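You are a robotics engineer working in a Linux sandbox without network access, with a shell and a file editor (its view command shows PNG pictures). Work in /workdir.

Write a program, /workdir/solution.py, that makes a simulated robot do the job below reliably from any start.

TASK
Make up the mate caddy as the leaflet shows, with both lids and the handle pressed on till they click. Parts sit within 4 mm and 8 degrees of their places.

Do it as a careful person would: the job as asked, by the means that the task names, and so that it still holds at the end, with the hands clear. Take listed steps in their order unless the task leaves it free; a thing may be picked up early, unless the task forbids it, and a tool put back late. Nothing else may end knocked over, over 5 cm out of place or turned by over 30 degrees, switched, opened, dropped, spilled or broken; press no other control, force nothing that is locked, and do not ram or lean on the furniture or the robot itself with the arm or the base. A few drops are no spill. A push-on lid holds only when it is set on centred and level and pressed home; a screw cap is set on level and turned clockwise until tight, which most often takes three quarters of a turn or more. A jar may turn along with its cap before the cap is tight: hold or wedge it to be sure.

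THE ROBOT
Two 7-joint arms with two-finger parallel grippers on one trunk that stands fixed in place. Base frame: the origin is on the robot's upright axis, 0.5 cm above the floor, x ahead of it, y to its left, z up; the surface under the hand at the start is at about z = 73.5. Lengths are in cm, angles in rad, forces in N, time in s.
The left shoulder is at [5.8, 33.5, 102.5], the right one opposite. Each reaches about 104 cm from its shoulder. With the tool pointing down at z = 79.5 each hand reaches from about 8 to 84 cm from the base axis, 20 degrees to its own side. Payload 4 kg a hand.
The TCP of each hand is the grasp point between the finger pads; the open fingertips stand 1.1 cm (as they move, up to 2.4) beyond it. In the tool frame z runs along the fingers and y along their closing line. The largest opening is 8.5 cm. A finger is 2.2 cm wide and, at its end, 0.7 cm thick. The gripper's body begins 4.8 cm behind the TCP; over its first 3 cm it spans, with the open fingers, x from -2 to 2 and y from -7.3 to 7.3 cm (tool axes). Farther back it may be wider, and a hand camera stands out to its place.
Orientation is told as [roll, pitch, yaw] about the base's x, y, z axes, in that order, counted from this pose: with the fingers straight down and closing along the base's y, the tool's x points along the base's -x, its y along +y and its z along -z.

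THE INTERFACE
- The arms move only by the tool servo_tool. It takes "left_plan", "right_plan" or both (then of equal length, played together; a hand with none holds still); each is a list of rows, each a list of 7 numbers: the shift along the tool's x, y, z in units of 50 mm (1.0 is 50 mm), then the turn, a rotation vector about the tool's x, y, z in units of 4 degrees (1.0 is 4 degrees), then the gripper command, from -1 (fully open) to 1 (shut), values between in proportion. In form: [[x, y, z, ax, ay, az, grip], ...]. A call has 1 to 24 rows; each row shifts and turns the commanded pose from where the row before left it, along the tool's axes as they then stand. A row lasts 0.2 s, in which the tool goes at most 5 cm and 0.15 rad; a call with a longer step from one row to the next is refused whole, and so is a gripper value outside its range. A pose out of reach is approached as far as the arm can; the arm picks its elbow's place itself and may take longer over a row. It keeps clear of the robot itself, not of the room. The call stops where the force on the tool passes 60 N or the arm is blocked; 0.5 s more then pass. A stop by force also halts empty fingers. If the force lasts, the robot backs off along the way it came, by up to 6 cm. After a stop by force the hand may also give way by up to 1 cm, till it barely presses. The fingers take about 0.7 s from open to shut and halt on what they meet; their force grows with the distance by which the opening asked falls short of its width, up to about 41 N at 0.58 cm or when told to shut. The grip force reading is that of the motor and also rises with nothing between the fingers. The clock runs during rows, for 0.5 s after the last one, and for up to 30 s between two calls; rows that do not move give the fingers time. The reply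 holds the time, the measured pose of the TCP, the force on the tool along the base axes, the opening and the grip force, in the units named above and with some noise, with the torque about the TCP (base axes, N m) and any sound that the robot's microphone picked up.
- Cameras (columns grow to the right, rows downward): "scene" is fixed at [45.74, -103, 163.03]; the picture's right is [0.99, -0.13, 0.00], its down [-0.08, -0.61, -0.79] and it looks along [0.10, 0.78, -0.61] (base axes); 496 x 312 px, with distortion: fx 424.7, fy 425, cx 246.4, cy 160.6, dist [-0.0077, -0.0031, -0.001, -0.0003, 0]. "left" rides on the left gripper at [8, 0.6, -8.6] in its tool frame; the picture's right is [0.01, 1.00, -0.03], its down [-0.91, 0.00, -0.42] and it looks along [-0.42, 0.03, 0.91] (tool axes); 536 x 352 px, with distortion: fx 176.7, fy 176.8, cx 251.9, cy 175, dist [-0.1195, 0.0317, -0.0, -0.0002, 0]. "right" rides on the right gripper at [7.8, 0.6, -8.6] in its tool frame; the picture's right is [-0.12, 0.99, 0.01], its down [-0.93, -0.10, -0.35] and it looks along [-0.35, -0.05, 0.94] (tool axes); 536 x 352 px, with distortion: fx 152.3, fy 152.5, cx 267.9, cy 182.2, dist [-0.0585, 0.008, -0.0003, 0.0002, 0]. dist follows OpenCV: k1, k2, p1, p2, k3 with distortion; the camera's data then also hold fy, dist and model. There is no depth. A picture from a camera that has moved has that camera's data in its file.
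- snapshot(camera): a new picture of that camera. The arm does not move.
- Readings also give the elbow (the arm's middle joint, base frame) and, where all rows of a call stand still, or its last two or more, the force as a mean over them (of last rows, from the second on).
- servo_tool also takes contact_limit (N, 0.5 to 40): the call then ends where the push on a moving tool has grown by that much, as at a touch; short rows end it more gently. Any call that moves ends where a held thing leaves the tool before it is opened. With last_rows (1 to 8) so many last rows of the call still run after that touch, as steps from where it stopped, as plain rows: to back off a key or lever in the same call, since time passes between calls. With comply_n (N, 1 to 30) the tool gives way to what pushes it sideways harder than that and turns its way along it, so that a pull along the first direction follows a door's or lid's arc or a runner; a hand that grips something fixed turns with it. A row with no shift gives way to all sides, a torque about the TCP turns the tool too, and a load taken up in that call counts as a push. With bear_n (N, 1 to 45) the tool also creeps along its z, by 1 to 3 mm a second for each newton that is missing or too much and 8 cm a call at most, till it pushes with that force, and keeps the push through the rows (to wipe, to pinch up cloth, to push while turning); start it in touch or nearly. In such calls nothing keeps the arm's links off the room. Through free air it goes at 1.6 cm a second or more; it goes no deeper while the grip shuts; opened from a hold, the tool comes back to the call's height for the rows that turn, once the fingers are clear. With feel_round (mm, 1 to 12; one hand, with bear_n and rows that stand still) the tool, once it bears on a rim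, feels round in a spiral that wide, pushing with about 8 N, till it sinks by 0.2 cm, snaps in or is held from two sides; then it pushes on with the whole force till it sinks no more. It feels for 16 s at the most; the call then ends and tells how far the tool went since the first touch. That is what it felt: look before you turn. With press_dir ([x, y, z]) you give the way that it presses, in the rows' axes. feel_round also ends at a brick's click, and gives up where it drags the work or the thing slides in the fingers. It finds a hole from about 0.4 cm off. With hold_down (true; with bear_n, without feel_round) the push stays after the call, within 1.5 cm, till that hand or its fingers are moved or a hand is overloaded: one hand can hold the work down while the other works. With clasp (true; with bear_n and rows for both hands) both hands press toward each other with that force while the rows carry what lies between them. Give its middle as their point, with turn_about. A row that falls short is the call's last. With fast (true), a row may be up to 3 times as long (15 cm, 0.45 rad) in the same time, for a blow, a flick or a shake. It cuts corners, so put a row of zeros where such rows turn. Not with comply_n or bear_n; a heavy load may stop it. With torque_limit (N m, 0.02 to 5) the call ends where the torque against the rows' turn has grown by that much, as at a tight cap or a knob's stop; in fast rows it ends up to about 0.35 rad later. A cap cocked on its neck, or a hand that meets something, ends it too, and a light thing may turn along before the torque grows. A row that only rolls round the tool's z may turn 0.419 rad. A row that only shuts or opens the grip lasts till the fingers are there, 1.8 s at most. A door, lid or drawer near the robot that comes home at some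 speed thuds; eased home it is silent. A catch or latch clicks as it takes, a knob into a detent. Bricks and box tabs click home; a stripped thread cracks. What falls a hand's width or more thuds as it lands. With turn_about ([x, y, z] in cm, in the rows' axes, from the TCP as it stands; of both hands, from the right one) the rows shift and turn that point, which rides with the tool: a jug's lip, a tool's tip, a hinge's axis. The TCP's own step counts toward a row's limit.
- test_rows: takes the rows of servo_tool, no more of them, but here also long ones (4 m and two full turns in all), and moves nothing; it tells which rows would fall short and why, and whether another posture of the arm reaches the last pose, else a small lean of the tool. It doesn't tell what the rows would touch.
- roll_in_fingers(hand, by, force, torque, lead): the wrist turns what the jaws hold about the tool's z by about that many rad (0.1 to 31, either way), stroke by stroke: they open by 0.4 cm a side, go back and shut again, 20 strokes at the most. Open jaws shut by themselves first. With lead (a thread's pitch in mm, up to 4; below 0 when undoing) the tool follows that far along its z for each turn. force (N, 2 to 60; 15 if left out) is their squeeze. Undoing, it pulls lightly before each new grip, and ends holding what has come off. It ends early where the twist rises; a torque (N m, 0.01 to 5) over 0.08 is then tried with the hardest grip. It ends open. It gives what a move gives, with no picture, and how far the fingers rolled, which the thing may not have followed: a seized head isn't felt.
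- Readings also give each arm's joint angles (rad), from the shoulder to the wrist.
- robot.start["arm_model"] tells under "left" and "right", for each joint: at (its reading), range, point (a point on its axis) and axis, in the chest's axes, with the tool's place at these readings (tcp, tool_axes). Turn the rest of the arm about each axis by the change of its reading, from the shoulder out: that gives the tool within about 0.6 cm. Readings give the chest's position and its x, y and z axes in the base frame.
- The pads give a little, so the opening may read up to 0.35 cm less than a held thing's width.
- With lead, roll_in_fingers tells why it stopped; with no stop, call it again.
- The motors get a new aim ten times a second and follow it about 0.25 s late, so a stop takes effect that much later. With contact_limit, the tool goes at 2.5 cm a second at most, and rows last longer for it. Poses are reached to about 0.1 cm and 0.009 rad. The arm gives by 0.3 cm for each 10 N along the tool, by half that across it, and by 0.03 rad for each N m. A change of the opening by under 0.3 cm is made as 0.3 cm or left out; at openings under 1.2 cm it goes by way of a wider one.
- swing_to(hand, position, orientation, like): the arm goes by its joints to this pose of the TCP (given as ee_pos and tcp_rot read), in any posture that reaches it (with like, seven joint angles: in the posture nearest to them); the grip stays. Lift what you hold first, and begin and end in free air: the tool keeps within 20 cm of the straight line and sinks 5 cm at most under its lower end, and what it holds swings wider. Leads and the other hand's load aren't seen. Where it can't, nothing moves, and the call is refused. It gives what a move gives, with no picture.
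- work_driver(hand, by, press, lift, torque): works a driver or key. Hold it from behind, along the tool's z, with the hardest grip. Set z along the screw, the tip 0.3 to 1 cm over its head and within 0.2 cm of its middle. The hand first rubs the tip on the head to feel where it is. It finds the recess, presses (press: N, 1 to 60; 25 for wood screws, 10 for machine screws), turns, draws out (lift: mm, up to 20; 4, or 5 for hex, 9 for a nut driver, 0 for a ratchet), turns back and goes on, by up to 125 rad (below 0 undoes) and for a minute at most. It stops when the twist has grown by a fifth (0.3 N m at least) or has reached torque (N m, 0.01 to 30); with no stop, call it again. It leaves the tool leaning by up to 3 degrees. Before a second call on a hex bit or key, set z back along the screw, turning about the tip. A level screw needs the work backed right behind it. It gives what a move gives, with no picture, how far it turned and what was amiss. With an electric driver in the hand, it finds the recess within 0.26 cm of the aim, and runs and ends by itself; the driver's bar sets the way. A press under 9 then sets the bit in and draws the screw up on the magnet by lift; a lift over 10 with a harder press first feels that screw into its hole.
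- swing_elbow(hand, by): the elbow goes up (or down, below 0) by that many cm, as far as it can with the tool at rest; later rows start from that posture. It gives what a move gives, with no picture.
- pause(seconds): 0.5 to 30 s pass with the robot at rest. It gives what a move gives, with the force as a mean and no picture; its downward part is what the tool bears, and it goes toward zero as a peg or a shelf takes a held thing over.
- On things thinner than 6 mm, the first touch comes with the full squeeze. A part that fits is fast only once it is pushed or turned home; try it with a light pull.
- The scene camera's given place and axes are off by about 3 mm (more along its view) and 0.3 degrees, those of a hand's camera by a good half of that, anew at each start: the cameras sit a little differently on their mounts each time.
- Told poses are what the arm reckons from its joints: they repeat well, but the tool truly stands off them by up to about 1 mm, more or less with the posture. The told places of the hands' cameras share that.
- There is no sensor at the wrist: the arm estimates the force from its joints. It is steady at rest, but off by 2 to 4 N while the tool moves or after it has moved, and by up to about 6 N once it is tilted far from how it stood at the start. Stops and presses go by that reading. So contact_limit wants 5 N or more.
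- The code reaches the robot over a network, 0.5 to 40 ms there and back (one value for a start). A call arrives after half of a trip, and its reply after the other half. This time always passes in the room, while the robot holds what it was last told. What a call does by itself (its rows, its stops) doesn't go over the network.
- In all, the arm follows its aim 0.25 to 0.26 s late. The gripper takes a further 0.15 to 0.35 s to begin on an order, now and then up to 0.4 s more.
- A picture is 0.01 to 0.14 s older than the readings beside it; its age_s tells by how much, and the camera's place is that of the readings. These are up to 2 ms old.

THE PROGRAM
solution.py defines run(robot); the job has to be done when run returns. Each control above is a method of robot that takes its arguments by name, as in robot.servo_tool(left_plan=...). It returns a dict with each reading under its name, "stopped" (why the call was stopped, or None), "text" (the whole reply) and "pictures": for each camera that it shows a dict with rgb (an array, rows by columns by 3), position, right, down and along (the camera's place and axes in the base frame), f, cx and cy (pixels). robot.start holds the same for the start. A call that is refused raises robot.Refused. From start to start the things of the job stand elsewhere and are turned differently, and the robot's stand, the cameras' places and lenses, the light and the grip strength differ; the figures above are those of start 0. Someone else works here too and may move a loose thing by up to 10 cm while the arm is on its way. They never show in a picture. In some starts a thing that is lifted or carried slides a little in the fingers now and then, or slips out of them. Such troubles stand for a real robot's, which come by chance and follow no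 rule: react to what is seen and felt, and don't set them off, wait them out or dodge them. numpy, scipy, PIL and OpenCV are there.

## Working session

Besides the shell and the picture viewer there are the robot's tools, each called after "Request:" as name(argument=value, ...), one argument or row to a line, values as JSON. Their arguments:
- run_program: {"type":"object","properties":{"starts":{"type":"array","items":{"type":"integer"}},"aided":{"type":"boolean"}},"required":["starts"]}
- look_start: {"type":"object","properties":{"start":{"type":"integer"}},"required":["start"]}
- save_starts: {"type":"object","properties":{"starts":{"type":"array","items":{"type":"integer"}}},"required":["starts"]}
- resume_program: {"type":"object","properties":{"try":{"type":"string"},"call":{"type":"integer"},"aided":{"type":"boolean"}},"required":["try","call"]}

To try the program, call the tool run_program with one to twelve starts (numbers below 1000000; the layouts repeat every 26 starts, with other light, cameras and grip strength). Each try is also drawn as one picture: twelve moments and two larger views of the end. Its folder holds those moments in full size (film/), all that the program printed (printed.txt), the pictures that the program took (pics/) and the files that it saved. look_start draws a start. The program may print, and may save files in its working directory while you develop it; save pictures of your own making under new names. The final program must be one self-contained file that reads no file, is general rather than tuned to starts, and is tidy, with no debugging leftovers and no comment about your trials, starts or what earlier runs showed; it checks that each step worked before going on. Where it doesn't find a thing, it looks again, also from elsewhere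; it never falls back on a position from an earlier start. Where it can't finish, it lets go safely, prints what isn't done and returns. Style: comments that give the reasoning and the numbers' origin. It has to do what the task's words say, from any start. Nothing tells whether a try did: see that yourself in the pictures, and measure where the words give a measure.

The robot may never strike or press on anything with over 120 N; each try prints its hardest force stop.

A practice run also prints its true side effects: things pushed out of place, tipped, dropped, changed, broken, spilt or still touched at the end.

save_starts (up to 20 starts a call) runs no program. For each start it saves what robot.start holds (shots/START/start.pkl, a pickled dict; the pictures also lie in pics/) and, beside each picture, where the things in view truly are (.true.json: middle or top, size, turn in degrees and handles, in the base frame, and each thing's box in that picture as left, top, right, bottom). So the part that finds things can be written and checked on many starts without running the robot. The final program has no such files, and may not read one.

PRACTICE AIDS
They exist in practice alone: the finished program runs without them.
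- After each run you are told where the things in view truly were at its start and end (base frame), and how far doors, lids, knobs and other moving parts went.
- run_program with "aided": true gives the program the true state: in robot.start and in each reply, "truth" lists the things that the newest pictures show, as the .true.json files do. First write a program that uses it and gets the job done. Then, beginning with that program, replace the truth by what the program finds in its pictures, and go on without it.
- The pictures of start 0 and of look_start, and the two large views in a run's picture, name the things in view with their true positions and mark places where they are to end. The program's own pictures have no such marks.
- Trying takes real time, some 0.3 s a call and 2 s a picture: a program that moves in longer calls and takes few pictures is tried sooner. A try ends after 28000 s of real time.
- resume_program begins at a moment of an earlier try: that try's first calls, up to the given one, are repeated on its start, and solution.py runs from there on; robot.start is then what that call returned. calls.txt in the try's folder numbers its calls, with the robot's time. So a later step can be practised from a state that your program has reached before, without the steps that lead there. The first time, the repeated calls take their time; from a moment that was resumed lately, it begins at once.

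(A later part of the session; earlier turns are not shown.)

```bash
cd /workdir/dev && ls -la . src && cat src/a_geom.py src/b_shapes.py
```

```text
.:
total 48
drwxr-xr-x 3 agent agent 4096 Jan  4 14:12 .
drwxr-xr-x 8 agent agent 4096 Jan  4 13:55 ..
-rw-r--r-- 1 agent agent 1200 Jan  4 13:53 base0.py
-rw-r--r-- 1 agent agent 4742 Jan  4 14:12 devtail.py
-rw-r--r-- 1 agent agent 8889 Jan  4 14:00 geofit.py
-rw-r--r-- 1 agent agent  647 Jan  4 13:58 mont.py
drwxr-xr-x 2 agent agent 4096 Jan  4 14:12 src
-rw-r--r-- 1 agent agent 1931 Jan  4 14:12 truthscene.py
-rw-r--r-- 1 agent agent 1234 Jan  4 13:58 util.py

src:
total 60
drwxr-xr-x 2 agent agent  4096 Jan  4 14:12 .
drwxr-xr-x 3 agent agent  4096 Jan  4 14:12 ..
-rw-r--r-- 1 agent agent  2418 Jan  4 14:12 a_geom.py
-rw-r--r-- 1 agent agent 10724 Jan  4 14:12 b_shapes.py
-rw-r--r-- 1 agent agent  9078 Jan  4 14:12 d_arm.py
-rw-r--r-- 1 agent agent 14169 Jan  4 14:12 e_plan.py
-rw-r--r-- 1 agent agent  6101 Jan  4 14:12 f_job.py
import itertools
from dataclasses import dataclass
from functools import partial
from typing import Callable

import cv2
import numpy as np
from scipy.sparse import csr_matrix
from scipy.sparse.csgraph import dijkstra
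from scipy.spatial import cKDTree
from scipy.spatial.transform import Rotation

# ----------------------------------------------------------------------------
# Poses. A pose is a 4x4 matrix; lengths are in cm, angles in rad.
# ----------------------------------------------------------------------------

DEG = np.pi / 180
EX, EY, UP = np.eye(3)


def pose(at=(0, 0, 0), axes=None):
    m = np.eye(4)
    m[:3, 3] = at
    if axes is not None:
        m[:3, :3] = axes
    return m


def turn(vector):
    return Rotation.from_rotvec(vector).as_matrix()


def turn_vector(axes):
    return Rotation.from_matrix(axes).as_rotvec()


def inverse(m):
    return pose(-m[:3, :3].T @ m[:3, 3], m[:3, :3].T)


def apply(m, points):
    """Carry points by one pose, or by each of a stack of poses."""
    points = np.asarray(points, float)
    if m.ndim == 2:
        return points @ m[:3, :3].T + m[:3, 3]
    return points @ m[:, :3, :3].transpose(0, 2, 1) + m[:, None, :3, 3]


def shifted(m, by):
    m = m.copy()
    m[..., :3, 3] += by
    return m


def nudged(m, step):
    """Shift a pose by step[:3] and turn it about its origin by step[3:]."""
    return pose(m[:3, 3] + step[:3], turn(step[3:]) @ m[:3, :3])


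def offset(m, ref):
    """The step that nudges ref into m."""
    return np.r_[m[:3, 3] - ref[:3, 3], turn_vector(m[:3, :3] @ ref[:3, :3].T)]


def length(v):
    return np.linalg.norm(v, axis=-1)


def unit(v):
    v = np.asarray(v, float)
    return v / np.maximum(length(v), 1e-9)[..., None]


def lean(m):
    """Angle between a pose's z and the vertical."""
    return np.arccos(np.clip(m[..., 2, 2], -1, 1))


def spread(a, b, spacing, least=1):
    """Evenly spaced points between a and b, the ends left out."""
    a, b = np.asarray(a, float), np.asarray(b, float)
    n = max(least, int(round(length(b - a) / spacing)))
    return a + (np.arange(n)[:, None] + 0.5) / n * (b - a)


def circle(radius, spacing):
    """Points on a level circle about the origin, and the tangents there."""
    n = max(8, int(round(2 * np.pi * radius / spacing)))
    a = np.arange(n) * 2 * np.pi / n
    return radius * np.c_[np.cos(a), np.sin(a), 0 * a], np.c_[-np.sin(a), np.cos(a), 0 * a]


# ----------------------------------------------------------------------------
# Shapes. One model serves for seeing a thing and for keeping clear of it.
# ----------------------------------------------------------------------------

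def edge_table(points, tangents, face_a, face_b, sharp):
    """Rows of: point, tangent, the normals of the two faces that meet there,
    and whether it is a crease (else it shows only as an outline)."""
    columns = [np.broadcast_to(c, points.shape) for c in (points, tangents, face_a, face_b)]
    return np.c_[(*columns, np.full(len(points), float(sharp)))]


class Block:
    def __init__(self, x, y, z, place=np.eye(4)):
        low, high = np.sort([x, y, z]).T
        self.half = (high - low) / 2
        self.place = place @ pose((high + low) / 2)
        self.back = inverse(self.place)

    def distance(self, points):
        q = np.abs(apply(self.back, points)) - self.half
        return length(np.maximum(q, 0)) + np.minimum(q.max(-1), 0)

    def edges(self, spacing):
        for k, sa, sb in itertools.product(range(3), (1, -1), (1, -1)):
            along, a, b = np.roll(np.eye(3), -k, 0) * [[1], [sa], [sb]]
            points = spread((a + b - along) * self.half, (a + b + along) * self.half, spacing)
            yield edge_table(points, along, a, b, True)


class Turned:
    """A body of revolution about its z. The profile lists (radius, height)
    from the axis at the bottom, round the outside, back to the axis."""

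    CELL = 0.02  # cm; pitch of the table of distances to the profile
    FACETS = 48  # an outline is then right to 0.2 % of the radius

    def __init__(self, profile, place=np.eye(4)):
        self.profile = np.array(profile, float)
        self.place, self.back = place, inverse(place)
        self.low, self.high = self.profile.min(0), self.profile.max(0)
        ticks = [np.arange(a, b + 2 * self.CELL, self.CELL) for a, b in zip(self.low, self.high)]
        grid = np.stack(np.meshgrid(*ticks, indexing="ij"), -1)
        gap, inside = np.full(grid.shape[:2], np.inf), np.zeros(grid.shape[:2], bool)
        for a, b in zip(self.profile, self.profile[1:]):
            share = np.clip((grid - a) @ (b - a) / ((b - a) @ (b - a)), 0, 1)
            gap = np.minimum(gap, length(grid - a - share[..., None] * (b - a)))
            if a[1] != b[1]:
                crossing = a[0] + (grid[..., 1] - a[1]) / (b[1] - a[1]) * (b[0] - a[0])
                inside ^= ((a[1] > grid[..., 1]) != (b[1] > grid[..., 1])) & (grid[..., 0] < crossing)
        self.table = np.where(inside, -gap, gap)

    def distance(self, points):
        q = apply(self.back, points)
        flat = np.stack([np.hypot(q[..., 0], q[..., 1]), q[..., 2]], -1)
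        near = np.clip(flat, self.low, self.high)
        cell = np.rint((near - self.low) / self.CELL).astype(int)
        within, beyond = self.table[cell[..., 0], cell[..., 1]], length(flat - near)
        return np.where(beyond > 0, np.hypot(np.maximum(within, 0), beyond), within)

    def edges(self, spacing):
        steps = unit(np.diff(self.profile, axis=0))

        def normals(step, radial):
            return step[1] * radial - step[0] * UP

        for (r, z), before, after in zip(self.profile[1:-1], steps, steps[1:]):
            points, tangents = circle(r, min(spacing, 0.4))
            yield edge_table(points + z * UP, tangents, normals(before, points / r),
                             normals(after, points / r), before @ after < np.cos(35 * DEG))
        half = turn(UP * np.pi / self.FACETS)
        for radial in circle(1, 2 * np.pi / self.FACETS)[0]:
            for a, b, step in zip(self.profile, self.profile[1:], steps):
                if b[1] - a[1] > spacing / 2:
                    points = spread(a[0] * radial + a[1] * UP, b[0] * radial + b[1] * UP, spacing)
                    yield edge_table(points, step[0] * radial + step[1] * UP,
                                     normals(step, half @ radial), normals(step, half.T @ radial), False)


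def rod(radius, low, high, place=np.eye(4)):
    return Turned([(0, low), (radius, low), (radius, high), (0, high)], place)


class Shape:
    """Solids less hollows, with sample points along all of its edges."""

    def __init__(self, solids, hollows=(), spacing=0.4, marks=()):
        self.solids, self.hollows = solids, hollows
        tables = list(marks)
        for body in (*solids, *hollows):
            rows = np.vstack(list(body.edges(spacing)))
            rows[:, :3] = apply(body.place, rows[:, :3])
            rows[:, 3:12] = (rows[:, 3:12].reshape(-1, 3) @ body.place[:3, :3].T).reshape(-1, 9)
            if isinstance(body, Block) or body in hollows:
                rows = self.true_edges(rows)
            tables.append(rows)
        rows = np.vstack(tables)
        self.points, self.tangents, self.face_a, self.face_b = np.split(rows[:, :12], 4, 1)
        self.sharp = rows[:, 12] > 0
        self.low, self.high = self.points.min(0), self.points.max(0)
        self.middle = (self.low + self.high) / 2
        self.skin = self.points[np.unique(np.rint(self.points / 1.5), axis=0, return_index=True)[1]]

    def true_edges(self, rows):
        """Where bodies join, many of their right-angled edges are none of the
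        whole. A true one has material in one or three of its four quarters."""
        signs = np.array([(1, 1), (1, -1), (-1, 1), (-1, -1)])
        filled = np.array([self.distance(rows[:, :3] + 0.06 * (a * rows[:, 6:9] + b * rows[:, 9:12])) < 0
                           for a, b in signs])
        count = filled.sum(0)
        outward = np.where((count == 1)[:, None], -signs[filled.argmax(0)], signs[filled.argmin(0)])
        rows[:, 6:12] *= np.repeat(outward, 3, 1)
        return rows[count % 2 == 1]

    def distance(self, points):
        d = np.min([body.distance(points) for body in self.solids], 0)
        for body in self.hollows:
            d = np.maximum(d, -body.distance(points))
        return d

    def facing(self, eyes):
        """For each eye: which samples lie on an outline, and which on a crease
        that is turned towards it."""
        a = eyes @ self.face_a.T > (self.points * self.face_a).sum(1)
        b = eyes @ self.face_b.T > (self.points * self.face_b).sum(1)
        return a != b, a & b & self.sharp

    def hides(self, points, eye):
        """Which lines of sight from the points to the eye pass through it."""
        way = unit(eye - points)
        way[way == 0] = 1e-9
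        ends = np.sort([(self.low - points) / way, (self.high - points) / way], 0)
        first = np.maximum(ends[0].max(1), 0.1)
        last = np.minimum(ends[1].min(1), length(eye - points))
        pace = 0.15  # less than the thinnest wall
        ray, k = np.nonzero(np.arange(0, max(np.max(last - first, initial=0), pace), pace)
                            < (last - first)[:, None])
        struck = self.distance(points[ray] + (first[ray] + k * pace)[:, None] * way[ray]) < -0.025
        return np.bincount(ray[struck], minlength=len(points)) > 0


# The parts at scale 1, measured in close pictures; the set as a whole comes
# some percent larger or smaller. Each has its origin in the middle of its
# underside. The box's x points to the end with the tube, the plate's x to the
# large well.
WELLS = [(-7.45, 2.7), (-0.38, 2.7), (7.0, 2.97)]  # x and radius
TUBE = np.array([8.5, -6.25, 0])
FLOOR, LEDGE, WALL = 0.6, 3.55, 5.0  # heights in the box
TIN_HEIGHT, PLUG = 7.8, 0.7  # a lid's plug goes that far into its tin
BAR_HEIGHT, SOCKET_FLOOR = 16.0, 1.0
BOARD_HEIGHT = 1.2

BOX = Shape(
    [Block((-12.4, 12.4), (-5.2, 5.2), (0, WALL)),
     Block((-13.8, 13.8), (-1.38, 1.38), (0.7, WALL)),
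     Turned([(0, 0), (1.05, 0), (1.05, 6), (0.75, 6), (0.75, FLOOR), (0, FLOOR)], pose(TUBE))],
    [Block((-11.7, 11.7), (-4.5, 4.5), (LEDGE, 9)),
     Block((-10.9, 10.9), (-4.5, 4.5), (FLOOR, LEDGE + 0.2)),
     *(Block((12.55 * end, 13.55 * end), (-1.15, 1.15), (SOCKET_FLOOR, 9)) for end in (1, -1))],
    spacing=0.5)
PLATE = Shape([Block((-11.53, 11.53), (-4.33, 4.33), (0, 0.6))],
              [rod(r, -2, 3, pose(x * EX)) for x, r in WELLS], spacing=0.5)
TIN = Shape([Turned([(0, 0), (2.4, 0), (2.6, 0.25), (2.6, TIN_HEIGHT), (2.4, TIN_HEIGHT),
                     (2.4, 0.3), (0, 0.3)])])
LID = Shape([Turned([(0, 0), (2.05, 0), (2.3, PLUG), (2.7, PLUG), (2.7, 1.05), (0.72, 1.25),
                     (0.8, 2.6), (0.65, 2.8), (0, 2.8)])], spacing=0.25)


def collar_mark(radius, height):
    points, tangents = circle(radius, 0.4)
    return edge_table(points + height * UP, tangents, points / radius, points / radius, True)


GOURD = Shape([Turned([(0, 0), (1.7, 0), (2.62, 1.6), (2.87, 3.4), (2.6, 5.4), (2.34, 6.4), (2.5, 7.8),
                       (2.15, 7.8), (2.0, 6.4), (2.4, 3.4), (1.4, 0.8), (0, 0.8)])],
              marks=[collar_mark(2.35, 6.4)])
BOMBILLA = Shape([Turned([(0, 0), (0.45, 0), (0.65, 0.5), (0.65, 2.0), (0.38, 2.8), (0.38, 9.4), (0.64, 9.7),
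                          (0.64, 11.7), (0.38, 12.0), (0.38, 15.5), (0, 15.5)])], spacing=0.3)
HANDLE = Shape([*(Block((12.75 * end, 13.35 * end), (-1, 1), (0, 17)) for end in (1, -1)),
                rod(0.9, -12.75, 12.75, pose(BAR_HEIGHT * UP, turn(EY * np.pi / 2)))], spacing=0.6)
BOARD = Shape([Block((-14.5, 14.5), (-6.5, 6.5), (0, BOARD_HEIGHT)),
               *(Block((12.2 * end, 13.9 * end), (1.0, 4.0), (1, 2.9)) for end in (1, -1)),
               Turned([(0, BOARD_HEIGHT), (1.3, BOARD_HEIGHT), (1.3, 5.2), (0.8, 5.2),
                       (0.8, BOARD_HEIGHT + 0.01), (0, BOARD_HEIGHT + 0.01)], pose(-4.5 * EY))], spacing=0.8)
LEAFLET = Shape([Block((-19.5, 19.5), (0, 0.3), (0, 29.5), pose(axes=turn(-EX * 34 * DEG)))], spacing=1.5)


class Thing:
    """A thing on the table. Its pose is None while it isn't known."""

    def __init__(self, name, shape, round_=False):
        self.name, self.shape, self.round = name, shape, round_
        self.pose, self.scale = None, 1.0
        self.seated = False

    def own(self, points, at=None):
        """Points of the room in the shape's own axes and units."""
        return apply(inverse(self.pose if at is None else at), points) / self.scale

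    def distance(self, points, within=4.0):
        """Distance to its surface; from `within` on, only a lower bound."""
        q = self.own(points)
        d = length(q - np.clip(q, self.shape.low, self.shape.high))
        near = d < within
        d[near] = np.maximum(self.shape.distance(q[near]), np.where(d[near] > 0, d[near], -np.inf))
        return d * self.scale

    def skin(self, at):
        return apply(at, self.shape.skin * self.scale)

    def middle(self):
        return apply(self.pose, self.shape.middle * self.scale)
```

```bash
cd /workdir/dev && cat src/d_arm.py
```

```text
# ----------------------------------------------------------------------------
# The arms
# ----------------------------------------------------------------------------

FULL_OPENING = 8.53
TOOL_DOWN = np.diag([-1.0, 1.0, -1.0])  # the tool's axes at roll = pitch = yaw = 0


class Setback(Exception):
    """A try at a step has failed, and the step is to be begun afresh."""


def fingertip(opening):
    """How far the tips stand beyond the TCP. They swing on links of 5.7 cm,
    from 1.1 cm when open to 2.4 cm when shut."""
    return 2.4 - 5.7 + np.sqrt(5.7 ** 2 - (opening / 2 - 0.6) ** 2)


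def hand_balls(opening):
    """The hand as balls (x, y, z, radius) in the tool's axes."""
    tip, pad = fingertip(opening), opening / 2
    finger = [(x, pad + 0.4, tip - 0.4 - 0.6 * k, 0.4) for x in (-0.7, 0, 0.7) for k in range(6)]
    finger += [(0, pad + 0.75, tip - 2.2, 0.7), (0, pad + 0.95, tip - 3.4, 0.9)]
    for x in (-0.8, 0.8):
        finger += [(*p, 1.1) for p in np.linspace((x, pad + 1.1, tip - 5.0), (x, 1.3, -8.0), 4)]
    finger += [(*p, 1.5) for p in np.linspace((0, pad + 2.2, tip - 5.6), (0, 5.2 + 0.1 * pad, -8.5), 4)]
    body = [(0, 0, -10.8, 4.2)] + [(0, 0, z, 4.9) for z in range(-15, -32, -4)]
    fittings = [(9.2, 0, -11.0, 2.6), (6, 0, -13, 2.2), (-5, 0, -12.5, 3.2), (6.5, 3, -18, 3), (6.5, -3, -18, 3)]
    finger = np.array(finger)
    return np.vstack([finger, finger * (1, -1, 1, 1), body, fittings])


def placed_balls(m, balls):
    return np.c_[apply(m, balls[:, :3]), balls[:, 3]]


def tool_axes(yaw, pitch=0.0):
    """Tool down, pitched about its closing line, then turned about the vertical."""
    return turn(UP * yaw) @ turn(EY * pitch) @ TOOL_DOWN


def line(start, end, pace, turn_pace=0.1):
    """Poses from start (left out) to end, at most pace cm apart."""
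    step = offset(end, start)
    n = int(max(1, np.ceil(length(step[:3]) / pace), np.ceil(length(step[3:]) / turn_pace)))
    return [nudged(start, step * k / n) for k in range(1, n + 1)]


class Link:
    """The robot and its latest readings, shared by both arms."""

    def __init__(self, robot):
        self.robot, self.readings = robot, robot.start

    def call(self, control, **arguments):
        self.readings = getattr(self.robot, control)(**arguments)
        return self.readings


class Arm:
    def __init__(self, link, side):
        self.link, self.side = link, side
        start = link.robot.start
        model = start["arm_model"][side]
        joints = np.array(model["point"])
        self.shoulder = np.r_[joints[0, :2], joints[1, 2]] + start["chest position"]
        self.upper, self.fore = length(joints[3] - joints[1]), length(joints[5] - joints[3])
        self.hand = length(model["tcp"] - joints[5])
        self.reach = self.upper + self.fore - 1.5  # leaves the elbow bent by 0.4 rad
        self.mirror = np.sign(self.shoulder[1])  # the right arm's rolling joints count the other way
        self.aim = self.tool  # the commanded pose, from which rows count
        self.asked = FULL_OPENING
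        self.load = None  # the thing in the fingers,
        self.hold = None  # and its pose in the tool's axes
        self.heard = ""

    def reading(self, name):
        return np.array(self.link.readings[f"{self.side}_{name}"], float)

    @property
    def tool(self):
        return pose(self.reading("ee_pos"),
                    Rotation.from_euler("xyz", self.reading("tcp_rot")).as_matrix() @ TOOL_DOWN)

    @property
    def opening(self):
        return float(self.reading("grip_width"))

    def balls(self):
        """The whole arm as it stands."""
        tool, elbow = self.tool, self.reading("elbow")
        joints = [tool[:3, 3] - self.hand * tool[:3, 2], elbow, self.shoulder, self.shoulder - 28 * UP]
        links = np.vstack([np.linspace(a, b, 9) for a, b in zip(joints, joints[1:])])
        return np.vstack([placed_balls(tool, hand_balls(self.opening)), np.c_[links, np.full(len(links), 5.8)]])

    def posture(self, tools):
        """Joint angles and elbow for tool poses, with the elbow at its highest:
        so the links stay far above the table."""
        y, z = tools[..., :3, 1], tools[..., :3, 2]
        wrist = tools[..., :3, 3] - self.hand * z - self.shoulder
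        span, out = length(wrist), unit(wrist * (1, 1, 0))
        bend = np.arccos(np.clip((span ** 2 - self.upper ** 2 - self.fore ** 2)
                                 / (2 * self.upper * self.fore), -1, 1))
        lift = (np.arccos(wrist[..., 2] / span)
                - np.arctan2(self.fore * np.sin(bend), self.upper + self.fore * np.cos(bend)))
        upper, fore = (np.sin(a)[..., None] * out + np.cos(a)[..., None] * UP for a in (lift, lift + bend))
        elbow_axis, wrist_axis = np.cross(UP, out), unit(np.cross(fore, z))

        def roll(a, b, about):
            return self.mirror * np.arctan2((np.cross(a, b) * about).sum(-1), (a * b).sum(-1))

        angles = [roll(out, EX, UP), lift, 0 * lift, bend, roll(elbow_axis, wrist_axis, fore),
                  np.arccos(np.clip((fore * z).sum(-1), -1, 1)), roll(-wrist_axis, y, z)]
        return np.stack(angles, -1), self.shoulder + self.upper * upper

    def strain(self, tools):
        """0 for an easy pose, growing towards the joints' limits, a straight
        elbow or a straight wrist, and infinite just short of them."""
        q = np.abs(self.posture(tools)[0])
        total = 0.0
        for joint, easy, limit in ((3, 0.65, 0.38), (3, 2.2, 2.45), (4, 1.6, 2.6), (5, 0.6, 0.3),
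                                   (5, 1.8, 1.98), (6, 2.2, 2.9)):
            share = np.maximum((q[..., joint] - easy) / (limit - easy), 0)
            total = total + np.where(share > 1, np.inf, share ** 2)
        return total

    def drawn_in(self, tools):
        """The poses, each moved level towards the shoulder till it is in reach."""
        wrist = tools[..., :3, 3] - self.hand * tools[..., :3, 2] - self.shoulder
        level = wrist * (1, 1, 0)
        most = np.sqrt(np.maximum(self.reach ** 2 - wrist[..., 2] ** 2, 1))
        return shifted(tools, -unit(level) * np.maximum(length(level) - most, 0)[..., None])

    def moved(self, reply):
        """Book-keeping after any motion. The joints' play puts the tool up to
        1 mm and 0.009 rad off its aim, now this way, now that, so a small
        difference is believed only by half."""
        self.heard += reply["text"].lower()
        miss = offset(self.tool, self.aim)
        small = length(miss[:3]) < 0.3 and length(miss[3:]) < 0.02
        self.aim = nudged(self.aim, miss * (0.5 if small else 1.0))
        if self.load:
            self.load.pose = self.tool @ self.hold
        return length(miss[:3]) < 1.0 and length(miss[3:]) < 0.06

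    def follow(self, poses, **options):
        """Go through the poses, a row for each. False if stopped or short."""
        for first in range(0, len(poses), 24):
            chain = [self.aim, *poses[first:first + 24]]
            steps = [inverse(a) @ b for a, b in zip(chain, chain[1:])]
            grip = float(np.clip(1 - 2 * self.asked / FULL_OPENING, -1, 1))
            rows = [np.r_[s[:3, 3] / 5, turn_vector(s[:3, :3]) / (4 * DEG), grip].tolist() for s in steps]
            reply = self.link.call("servo_tool", **{self.side + "_plan": rows}, **options)
            self.aim = chain[-1]
            if reply["stopped"]:  # the aim then lies on the way, as far as the tool got
                way = [p for a, b in zip(chain, chain[1:]) for p in line(a, b, 0.05, 0.01)]
                self.aim = min(way, key=lambda p, at=self.tool: np.abs(p - at).sum())
            if not self.moved(reply) or reply["stopped"]:
                return False
        return True

    def go(self, tool, pace=1.5, **options):
        return self.follow(line(self.aim, tool, pace), **options)

    def settle(self, tool, points=((0, 0, 2),), within=0.08):
        """Go to a pose and trim till the given points of the tool are there."""
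        for _ in range(4):
            self.go(tool, 1.0)
            if length(apply(self.tool, points) - apply(tool, points)).max() < within:
                break

    def set_opening(self, opening):
        self.asked = min(max(opening, 0.0), FULL_OPENING)
        self.follow([self.aim])

    def swing(self, tool):
        """Go by the joints, into the elbow-up posture."""
        try:
            reply = self.link.call(
                "swing_to", hand=self.side, position=tool[:3, 3].tolist(), like=self.posture(tool)[0].tolist(),
                orientation=Rotation.from_matrix(tool[:3, :3] @ TOOL_DOWN).as_euler("xyz").tolist())
        except self.link.robot.Refused:
            return False
        self.aim = tool
        return self.moved(reply)

    def raise_elbow(self):
        """Rows let the elbow drift; put it back where the plans expect it."""
        if self.posture(self.tool)[1][2] - self.reading("elbow")[2] > 2.5:
            try:
                self.moved(self.link.call("swing_elbow", hand=self.side, by=20))
            except self.link.robot.Refused:
                pass
```

```bash
cd /workdir/dev && cat src/e_plan.py src/f_job.py
```

```text
# ----------------------------------------------------------------------------
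# Planning: grasps, ways and viewpoints
# ----------------------------------------------------------------------------

@dataclass
class Grasp:
    tool: np.ndarray  # the tool's pose in the part's axes
    width: float
    cost: float
    kind: tuple  # grasps of one kind differ only by a symmetry of the part


@dataclass
class Plan:
    arm: Arm
    grasp: Grasp
    goal: np.ndarray  # the pose in which the part is to be set down
    cost: float
    final: bool = True  # False: only put down on the table, to be taken anew


PITCHES = np.array([0, 10, -10, 20, -20, 30, -30, 40, -40, 50, -50, 62, -62]) * DEG


def pinch(centre, depth, width, yaw, pitch):
    """The tool's pose for a pinch at `centre`. The pads' lowest corner lies
    `depth` lower, and their level section through the centre is centred on it."""
    slope = max(np.tan(abs(pitch)), 1e-6)
    outer = -min(depth * slope, 2.5)
    inner = min(depth / slope, 2.2 / np.cos(pitch) + outer)
    side = -np.sign(pitch) or 1.0  # the lowest corner's side, along the tool's x
    corner = centre + turn(UP * yaw) @ (side * (outer + inner) / 2, 0, -depth)
    axes = tool_axes(yaw, pitch)
    return pose(corner - axes @ (1.1 * side, 0, fingertip(width)), axes)


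def pitch_cost(pitch):
    return (pitch / (22 * DEG)) ** 2


def round_grasps(scale, holds):
    """Pinches across the axis. holds: height, depth, width and cost of each."""
    return [Grasp(pinch(height * scale * UP, depth * scale, width * scale, yaw, pitch), width * scale,
                  cost + pitch_cost(pitch), (height, pitch))
            for height, depth, width, cost in holds for pitch in PITCHES for yaw in np.arange(24) * 15 * DEG]


def plate_grasps(scale):
    """The plate is too wide for the jaws, and fingers on its rim would foul the
    box, so it is pinched by a web between two wells. The tips go right through
    where there is room below."""
    grasps = []
    for (xa, ra), (xb, rb) in zip(WELLS, WELLS[1:]):
        x, width = (xa + ra + xb - rb) / 2 * scale, (xb - rb - xa - ra) * scale
        for pitch, yaw, through in itertools.product(PITCHES[:9], (np.pi / 2, -np.pi / 2), (True, False)):
            depth = 0.55 + 0.9 * abs(np.sin(pitch)) if through else 0.22 * scale
            grasps.append(Grasp(pinch(np.array([x, 0, 0.3 * scale]), depth, width, yaw, pitch), width,
                                pitch_cost(pitch) * (1 if through else 3) + 0.3 * abs(x) - 1.0 * through,
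                                (len(grasps),)))
    return grasps


def handle_grasps(scale):
    """Pinches on the middle of the bar. Straight from above the bar would hide
    the legs from the hand's camera, so the hand is rolled about it."""
    bar, width = pose(BAR_HEIGHT * scale * UP), 1.8 * scale
    return [Grasp(pose(axes=turn(UP * yaw)) @ bar @ pose(axes=turn(EX * roll))
                  @ pinch(np.zeros(3), 1.5, width, 0, pitch), width,
                  pitch_cost(pitch) + ((abs(roll) - 25 * DEG) / (15 * DEG)) ** 2, (pitch, roll))
            for pitch in PITCHES[:9] for roll in np.array([25, -25, 35, -35, 50, -50]) * DEG for yaw in (0, np.pi)]


@dataclass
class Step:
    """How one part goes into the caddy; lengths at scale 1."""
    seat: np.ndarray  # its origin in the box's axes
    entry: float  # how far above that it begins to go in
    grasps: Callable
    spare: float  # by how much the jaws open wider than it, to take it
    stand_off: float  # how far the hand backs away till the tips are clear of it
    clicks: bool = False


def tin_step(well):
    return Step(np.array([well[0], 0, FLOOR]), WALL - FLOOR,
                partial(round_grasps, holds=[(6.2, 1.4, 5.2, 0)]), 2.0, 5.0)


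def lid_step(well):
    return Step(np.array([well[0], 0, FLOOR + TIN_HEIGHT - PLUG]), PLUG + 0.5,
                partial(round_grasps, holds=[(2.1, 0.65, 1.55, 0)]), 1.8, 4.0, clicks=True)


# In the leaflet's order: the plate, with its large well at the tube's end; the
# green tin in the far well and the white one in the middle; their lids; the
# gourd in the large well; the bombilla in the tube; the handle.
STEPS = {
    "well plate": Step(LEDGE * UP, 6.0 - LEDGE, plate_grasps, 1.5, 5.0),
    "yerba tin": tin_step(WELLS[0]),
    "sugar tin": tin_step(WELLS[1]),
    "yerba tin lid": lid_step(WELLS[0]),
    "sugar tin lid": lid_step(WELLS[1]),
    "mate gourd": Step(np.array([WELLS[2][0], 0, FLOOR]), WALL - FLOOR,
                       partial(round_grasps, holds=[(6.8, 1.1, 5.0, 0)]), 2.2, 4.5),
    "bombilla": Step(TUBE + FLOOR * UP, 6.0 - FLOOR,
                     partial(round_grasps, holds=[(10.8, 1.2, 1.28, 0), (14.2, 1.2, 0.76, 2)]), 1.8, 8.0),
    "caddy handle": Step(SOCKET_FLOOR * UP, WALL - SOCKET_FLOOR, handle_grasps, 2.2, 5.0, clicks=True),
}
HOVER = 1.0  # cm between a part and its opening while they are lined up
LIFT = 2.0  # cm by which a part is first raised


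def backed(tools, by):
    return shifted(tools, -by * tools[..., :3, 2])


class Planner:
    def __init__(self, scene, arms):
        self.scene, self.arms = scene, arms

    def clearance(self, tools, balls, skip=(), table=True):
        """For each tool pose, the least gap between its balls and anything."""
        points = apply(tools, balls[:, :3])
        gaps = points[..., 2] - self.scene.table if table else np.full(points.shape[:2], np.inf)
        for thing in self.scene.known():
            if thing not in skip:
                gaps = np.minimum(gaps, thing.distance(points, 8.0))
        return (gaps - balls[:, 3]).min(1)

    def gap_to_arm(self, arm, tools, other):
        """The least gap between an arm in these poses and the other as it stands."""
        wrists, elbows = backed(tools, arm.hand)[:, :3, 3], arm.posture(tools)[1]
        links = np.vstack([np.linspace(a, b, 6).reshape(-1, 3) for a, b in ((wrists, elbows), (elbows, arm.shoulder))])
        balls = self.moving_balls(arm)
        tree = cKDTree(other.balls()[:, :3])
        return min((tree.query(apply(tools, balls[:, :3]))[0] - balls[:, 3]).min(),
                   tree.query(links)[0].min() - 5.8) - 5.8

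    @staticmethod
    def moving_balls(arm):
        balls = hand_balls(arm.opening)
        if arm.load:
            skin = arm.load.skin(arm.hold)
            balls = np.vstack([balls, np.c_[skin, np.full(len(skin), 0.1)]])
        return balls

    def seat(self, part):
        return self.scene.box.pose @ pose(STEPS[part.name].seat * part.scale)

    def grasp_costs(self, arm, part, grasps, at, rise, spare):
        """The cost of each grasp on the part in pose `at`: infinite unless the
        hand can get there, back away and raise the part."""
        step = STEPS[part.name]
        tools = at @ np.array([g.tool for g in grasps])
        stations = [tools, backed(tools, step.stand_off / 2), backed(tools, step.stand_off)]
        costs = np.max([arm.strain(t) for t in (*stations, shifted(tools, rise * UP))], 0)
        costs += 0.3 * pitch_cost(np.pi - lean(tools))
        widths = np.array([g.width for g in grasps])
        for width in np.unique(widths[np.isfinite(costs)]):
            rows = (widths == width) & np.isfinite(costs)
            balls = hand_balls(min(width + spare, FULL_OPENING))
            gap = np.min([self.clearance(t[rows], balls, [part, self.scene.rest], False) for t in stations], 0)
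            shut = hand_balls(width)
            heights = apply(tools[rows], shut[:, :3])[..., 2] - shut[:, 3] - self.scene.table
            low = (heights < np.where(shut[:, 3] > 0.5, 0.5, 0.0)).any(1)  # only the tips may graze the table
            costs[rows] += np.where(low | (gap < 0.05), np.inf, 2.5 * np.maximum(1.2 - gap, 0) ** 2)
        return costs

    def transfer(self, part, grasps, takes, puts, goal):
        """The best plan, given each arm's costs of taking and of putting down.
        A part may be put down in any pose that its symmetry makes the same."""
        best = None
        kinds = {}
        for k, grasp in enumerate(grasps):
            kinds.setdefault(grasp.kind, []).append(k)
        tools = np.array([g.tool for g in grasps])
        for arm, take, put in zip(self.arms, takes, puts):
            before, after = (arm.posture(at @ tools)[0][:, 6] for at in (part.pose, goal))
            for rows in kinds.values():
                costs = (take[rows, None] + put[None, rows] + grasps[rows[0]].cost
                         + 0.15 * np.abs(before[rows, None] - after[None, rows]))
                i, j = np.unravel_index(costs.argmin(), costs.shape)
                if costs[i, j] < (best.cost if best else np.inf):
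                    best = Plan(arm, grasps[rows[i]], goal @ tools[rows[j]] @ inverse(tools[rows[i]]), costs[i, j])
        return best

    def plan(self, part, failed=()):
        """How to get a part to its seat. Where no one grasp serves well at both
        ends, it is first put down on a free patch of table within easy reach."""
        step = STEPS[part.name]
        grasps = step.grasps(part.scale)
        seat, rise = self.seat(part), step.entry * part.scale + HOVER
        takes = [self.grasp_costs(arm, part, grasps, part.pose, LIFT, step.spare) for arm in self.arms]
        puts = [self.grasp_costs(arm, part, grasps, seat, rise, 1.0) for arm in self.arms]
        for tried in failed:
            takes[self.arms.index(tried.arm)] += [1.5 * (g.kind == tried.grasp.kind) for g in grasps]
        best = self.transfer(part, grasps, takes, puts, seat)
        detour = 12.0 if part.shape in (BOMBILLA, HANDLE) else 5.0  # these two topple easily
        if best and best.cost < detour:
            return best
        for spot in self.scene.free_spots(part):
            there = [self.grasp_costs(arm, part, grasps, spot, LIFT, step.spare) for arm in self.arms]
            first = self.transfer(part, grasps, takes, there, spot)
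            second = self.transfer(part, grasps, there, puts, seat)
            if first and second:
                first.cost, first.final = 0.5 * first.cost + second.cost + 0.6 * detour, False
                if best is None or first.cost < best.cost:
                    best = first
        if best is None:
            raise Setback("no hand can get at it")
        return best

    def sweep(self, arm, start, end, bow):
        """Poses from start to end on a level way, bowed sideways by `bow` cm,
        turning the way round that the last joint allows."""
        def headed(m):
            tilt = turn(unit(np.cross(-UP, m[:3, 2])) * (np.pi - lean(m)))
            x = tilt.T @ m[:3, 0]
            return np.arctan2(x[1], x[0]), turn_vector(tilt)

        (yaw_a, tilt_a), (yaw_b, tilt_b) = headed(start), headed(end)
        qa, qb = arm.posture(start)[0], arm.posture(end)[0]
        by_joints = -arm.mirror * (qb[6] - qa[6] + qb[0] - qa[0] + 0.5 * (qb[4] - qa[4]))
        spin = by_joints + (yaw_b - yaw_a - by_joints + np.pi) % (2 * np.pi) - np.pi
        rest = turn_vector(turn(-UP * spin) @ end[:3, :3] @ start[:3, :3].T)
        chord = (end - start)[:3, 3] * (1, 1, 0)
        aside = np.cross(UP, unit(chord + 1e-6 * EY))
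        n = int(max(2, (length(chord) + 2 * abs(bow)) / 2.5, (abs(spin) + length(rest)) / 0.12)) + 1
        poses = []
        for u in np.linspace(0, 1, n + 1):
            if arm.load:  # the load stays upright
                axes = turn(UP * spin * u) @ turn(rest * u) @ start[:3, :3]
            else:
                axes = turn(tilt_a + (tilt_b - tilt_a) * u) @ turn(UP * spin * u) @ turn(-tilt_a) @ start[:3, :3]
            poses.append(pose(start[:3, 3] + chord * u + aside * bow * np.sin(np.pi * u), axes))
        return np.array(poses)

    def way(self, arm, end, bow):
        """The cheapest heights along one sweep: a shortest path through a grid
        of stations by heights. A load is carried low, so that it can't fall
        far; an empty hand travels above everything."""
        start = arm.aim
        sweep = self.sweep(arm, start, end, bow)
        low, high = sorted([start[2, 3], end[2, 3]])
        heights = np.r_[np.linspace(low, high, int((high - low) / 2) + 2),
                        np.arange(high + 2, max(self.scene.table + 42, high + 3), 2.0)]
        grid = np.repeat(sweep[:, None], len(heights), 1)
        grid[..., 2, 3] = heights
        grid = arm.drawn_in(grid).reshape(-1, 4, 4)
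        index = np.arange(len(grid)).reshape(len(sweep), -1)
        first = index[0, np.abs(heights - start[2, 3]).argmin()]
        last = index[-1, np.abs(heights - end[2, 3]).argmin()]
        balls = self.moving_balls(arm)
        gap = self.clearance(grid, balls, [arm.load], False)
        above = (apply(grid, balls[:, :3])[..., 2] - balls[:, 3]).min(1) - self.scene.table
        gap = np.minimum(gap, above + 1.5)
        costs = 1 + np.minimum(arm.strain(grid), 300) + 3 * np.maximum(3 - gap, 0) ** 2 + 1000 * (gap < 0.5)
        costs += 0.3 * np.maximum(above, 0) if arm.load else 0.1 * np.maximum(20 - above, 0)
        costs[[first, last]] = 1
        pairs = [(index[:, :-1], index[:, 1:]), (index[:, 1:], index[:, :-1]), (index[:-1], index[1:]),
                 (index[:-1, :-1], index[1:, 1:]), (index[:-1, 1:], index[1:, :-1])]
        a, b = (np.concatenate([pair[k].ravel() for pair in pairs]) for k in (0, 1))
        weights = costs[b] * (1 + 0.1 * length(grid[a, :3, 3] - grid[b, :3, 3]))
        total, before = dijkstra(csr_matrix((weights, (a, b)), (len(grid),) * 2), indices=first,
                                 return_predecessors=True)
        nodes = [last]
        while before[nodes[-1]] != first:
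            nodes.append(before[nodes[-1]])
        return total[last], [*grid[nodes[:0:-1]], end]

    def route(self, arm, end):
        bows = (0, 9, -9, 18, -18) if arm.load else (0,)
        cost, nodes = min((self.way(arm, end, bow) for bow in bows), key=lambda w: w[0])
        if cost > 1000:
            cost, nodes = min([(cost, nodes)] + [self.way(arm, end, bow) for bow in (13, -13, 27, -27)],
                              key=lambda w: w[0])
        return cost, [p for a, b in zip([arm.aim] + nodes, nodes) for p in line(a, b, 4.8, 0.145)]


# ----------------------------------------------------------------------------
# The job
# ----------------------------------------------------------------------------

class Job:
    def __init__(self, robot):
        link = Link(robot)
        self.arms = [Arm(link, "left"), Arm(link, "right")]
        self.scene = Scene(link, self.arms)
        self.planner = Planner(self.scene, self.arms)

    # --- getting about ---

    @staticmethod
    def home(arm):
        """High up in front of its own shoulder, out of the other arm's way."""
        return pose(arm.shoulder + (22, 2 * arm.mirror, 13), tool_axes(np.pi))

    def travel(self, arm, end):
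        cost, route = self.planner.route(arm, end)
        other = self.arms[arm is self.arms[0]]
        if (length(offset(other.aim, self.home(other))[:3]) > 2
                and self.planner.gap_to_arm(arm, np.array(route), other) < 6):
            other.follow(self.planner.route(other, self.home(other))[1])
        done = arm.follow(route)
        self.check_load(arm)
        arm.raise_elbow()
        if not done and not arm.follow(self.planner.route(arm, end)[1]):
            self.check_load(arm)
            raise Setback("the arm didn't get there")

    def check_load(self, arm):
        if arm.load and arm.opening < 0.3:
            arm.load = None
            raise Setback("it slipped out of the fingers")

    def survey(self):
        views = []
        for arm in self.arms:
            if arm.aim[2, 3] < 105:
                arm.go(shifted(arm.aim, (105 - arm.aim[2, 3]) * UP), 4)
            arm.swing(self.home(arm))
        views.append(self.scene.picture("scene"))
        for arm in self.arms:
            for x, y, pitch in ((38, 40, 6), (66, 40, 16), (64, 12, 16), (38, 12, 6)):
                arm.go(pose((x, y * arm.mirror, 104), tool_axes(np.pi, pitch * DEG)), 4.5)
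                views.append(self.scene.picture(arm.side))
            arm.go(self.home(arm), 4.5)
        self.scene.take_stock(views)

    # --- handling a part ---

    def take(self, part, plan):
        arm, grasp, step = plan.arm, plan.grasp, STEPS[part.name]
        arm.asked = min(grasp.width + step.spare, FULL_OPENING)
        planned = part.pose
        near = backed(planned @ grasp.tool, step.stand_off)
        for station in (arm.drawn_in(shifted(near, 9 * UP)), near):
            self.travel(arm, station)
            self.scene.review(arm, part)
            if length(offset(part.pose, planned)[:3]) > 1.0:
                raise Setback("it has been moved")
        tool = part.pose @ grasp.tool
        arm.settle(backed(tool, step.stand_off - 1), within=0.15)
        if not arm.go(tool, 0.5, contact_limit=7):
            short = (tool[:3, 3] - arm.tool[:3, 3]) @ tool[:3, 2]
            if short > (0.9 if part.shape is PLATE else 0.4):
                arm.go(backed(arm.aim, step.stand_off))
                raise Setback("the fingers met something")
            arm.go(backed(arm.aim, 0.08))
        arm.set_opening(grasp.width + 0.3)
        arm.set_opening(0)
        if abs(arm.opening - grasp.width) > 0.55:
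            self.release(arm, step)
            raise Setback("the fingers didn't get it")
        arm.load, arm.hold = part, inverse(arm.tool) @ part.pose
        arm.go(arm.drawn_in(shifted(arm.aim, {BOMBILLA: 5.5, HANDLE: 3.0}.get(part.shape, LIFT) * UP)), 0.7)
        self.check_load(arm)
        self.scene.review(arm, part)

    def release(self, arm, step):
        """Let go by degrees, since a sudden release from the full squeeze kicks
        a light thing aside, and draw the fingers off."""
        width = arm.opening
        arm.load = None
        for extra in (-0.33, 0.0, 0.35, 1.0):
            if width + extra > 0.3:
                arm.set_opening(width + extra)
        arm.go(backed(arm.aim, step.stand_off), 1.0)

    def put(self, part, plan):
        arm, step = plan.arm, STEPS[part.name]
        on_box = inverse(self.scene.box.pose) @ plan.goal
        rise = step.entry * part.scale + HOVER if plan.final else LIFT

        def tool_at(height):
            goal = self.scene.box.pose @ on_box if plan.final else plan.goal
            return shifted(goal @ inverse(arm.hold), height * UP)

        self.travel(arm, tool_at(rise))
        for attempt in range(4):
            self.scene.review(arm, part)
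            feet = apply(arm.hold, np.array([[part.shape.low[0], 0, 0], [part.shape.high[0], 0, 0]]) * part.scale)
            arm.settle(tool_at(rise - HOVER / 2), feet, 0.12)
            arm.go(tool_at(-0.4), 0.4, contact_limit=8)
            self.check_load(arm)
            left = arm.tool[2, 3] - tool_at(0)[2, 3]
            if left < (0.25 if not step.clicks else 0.6 * step.entry - 0.2):
                break
            self.scene.review(arm, part)
            arm.go(tool_at(rise), 1.0)
        if step.clicks and plan.final:
            self.press(arm)
        self.release(arm, step)
        part.seated = plan.final
        self.scene.review(arm, part)

    def press(self, arm):
        for force in (15, 25, 35, 45):
            if "click" in arm.heard:
                return True
            arm.follow([arm.aim] * 4, bear_n=force, press_dir=(arm.aim[:3, :3].T @ -UP).tolist())
        return "click" in arm.heard

    def fit(self, part):
        failed = []
        for _ in range(5):
            plan = None
            try:
                plan = self.planner.plan(part, failed)
                self.take(part, plan)
                plan.arm.heard = ""
                self.put(part, plan)
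                if plan.final:
                    return True
            except Setback as why:
                print(f"{part.name}: {why}")
                if plan:
                    failed.append(plan)
                    self.scene.review(plan.arm, part)
        return False

    def work(self):
        self.survey()
        for name in STEPS:
            if not self.fit(self.scene.things[name]):
                print("NOT DONE", name)
        for arm in self.arms:
            self.travel(arm, self.home(arm))


def run(robot):
    Job(robot).work()
```

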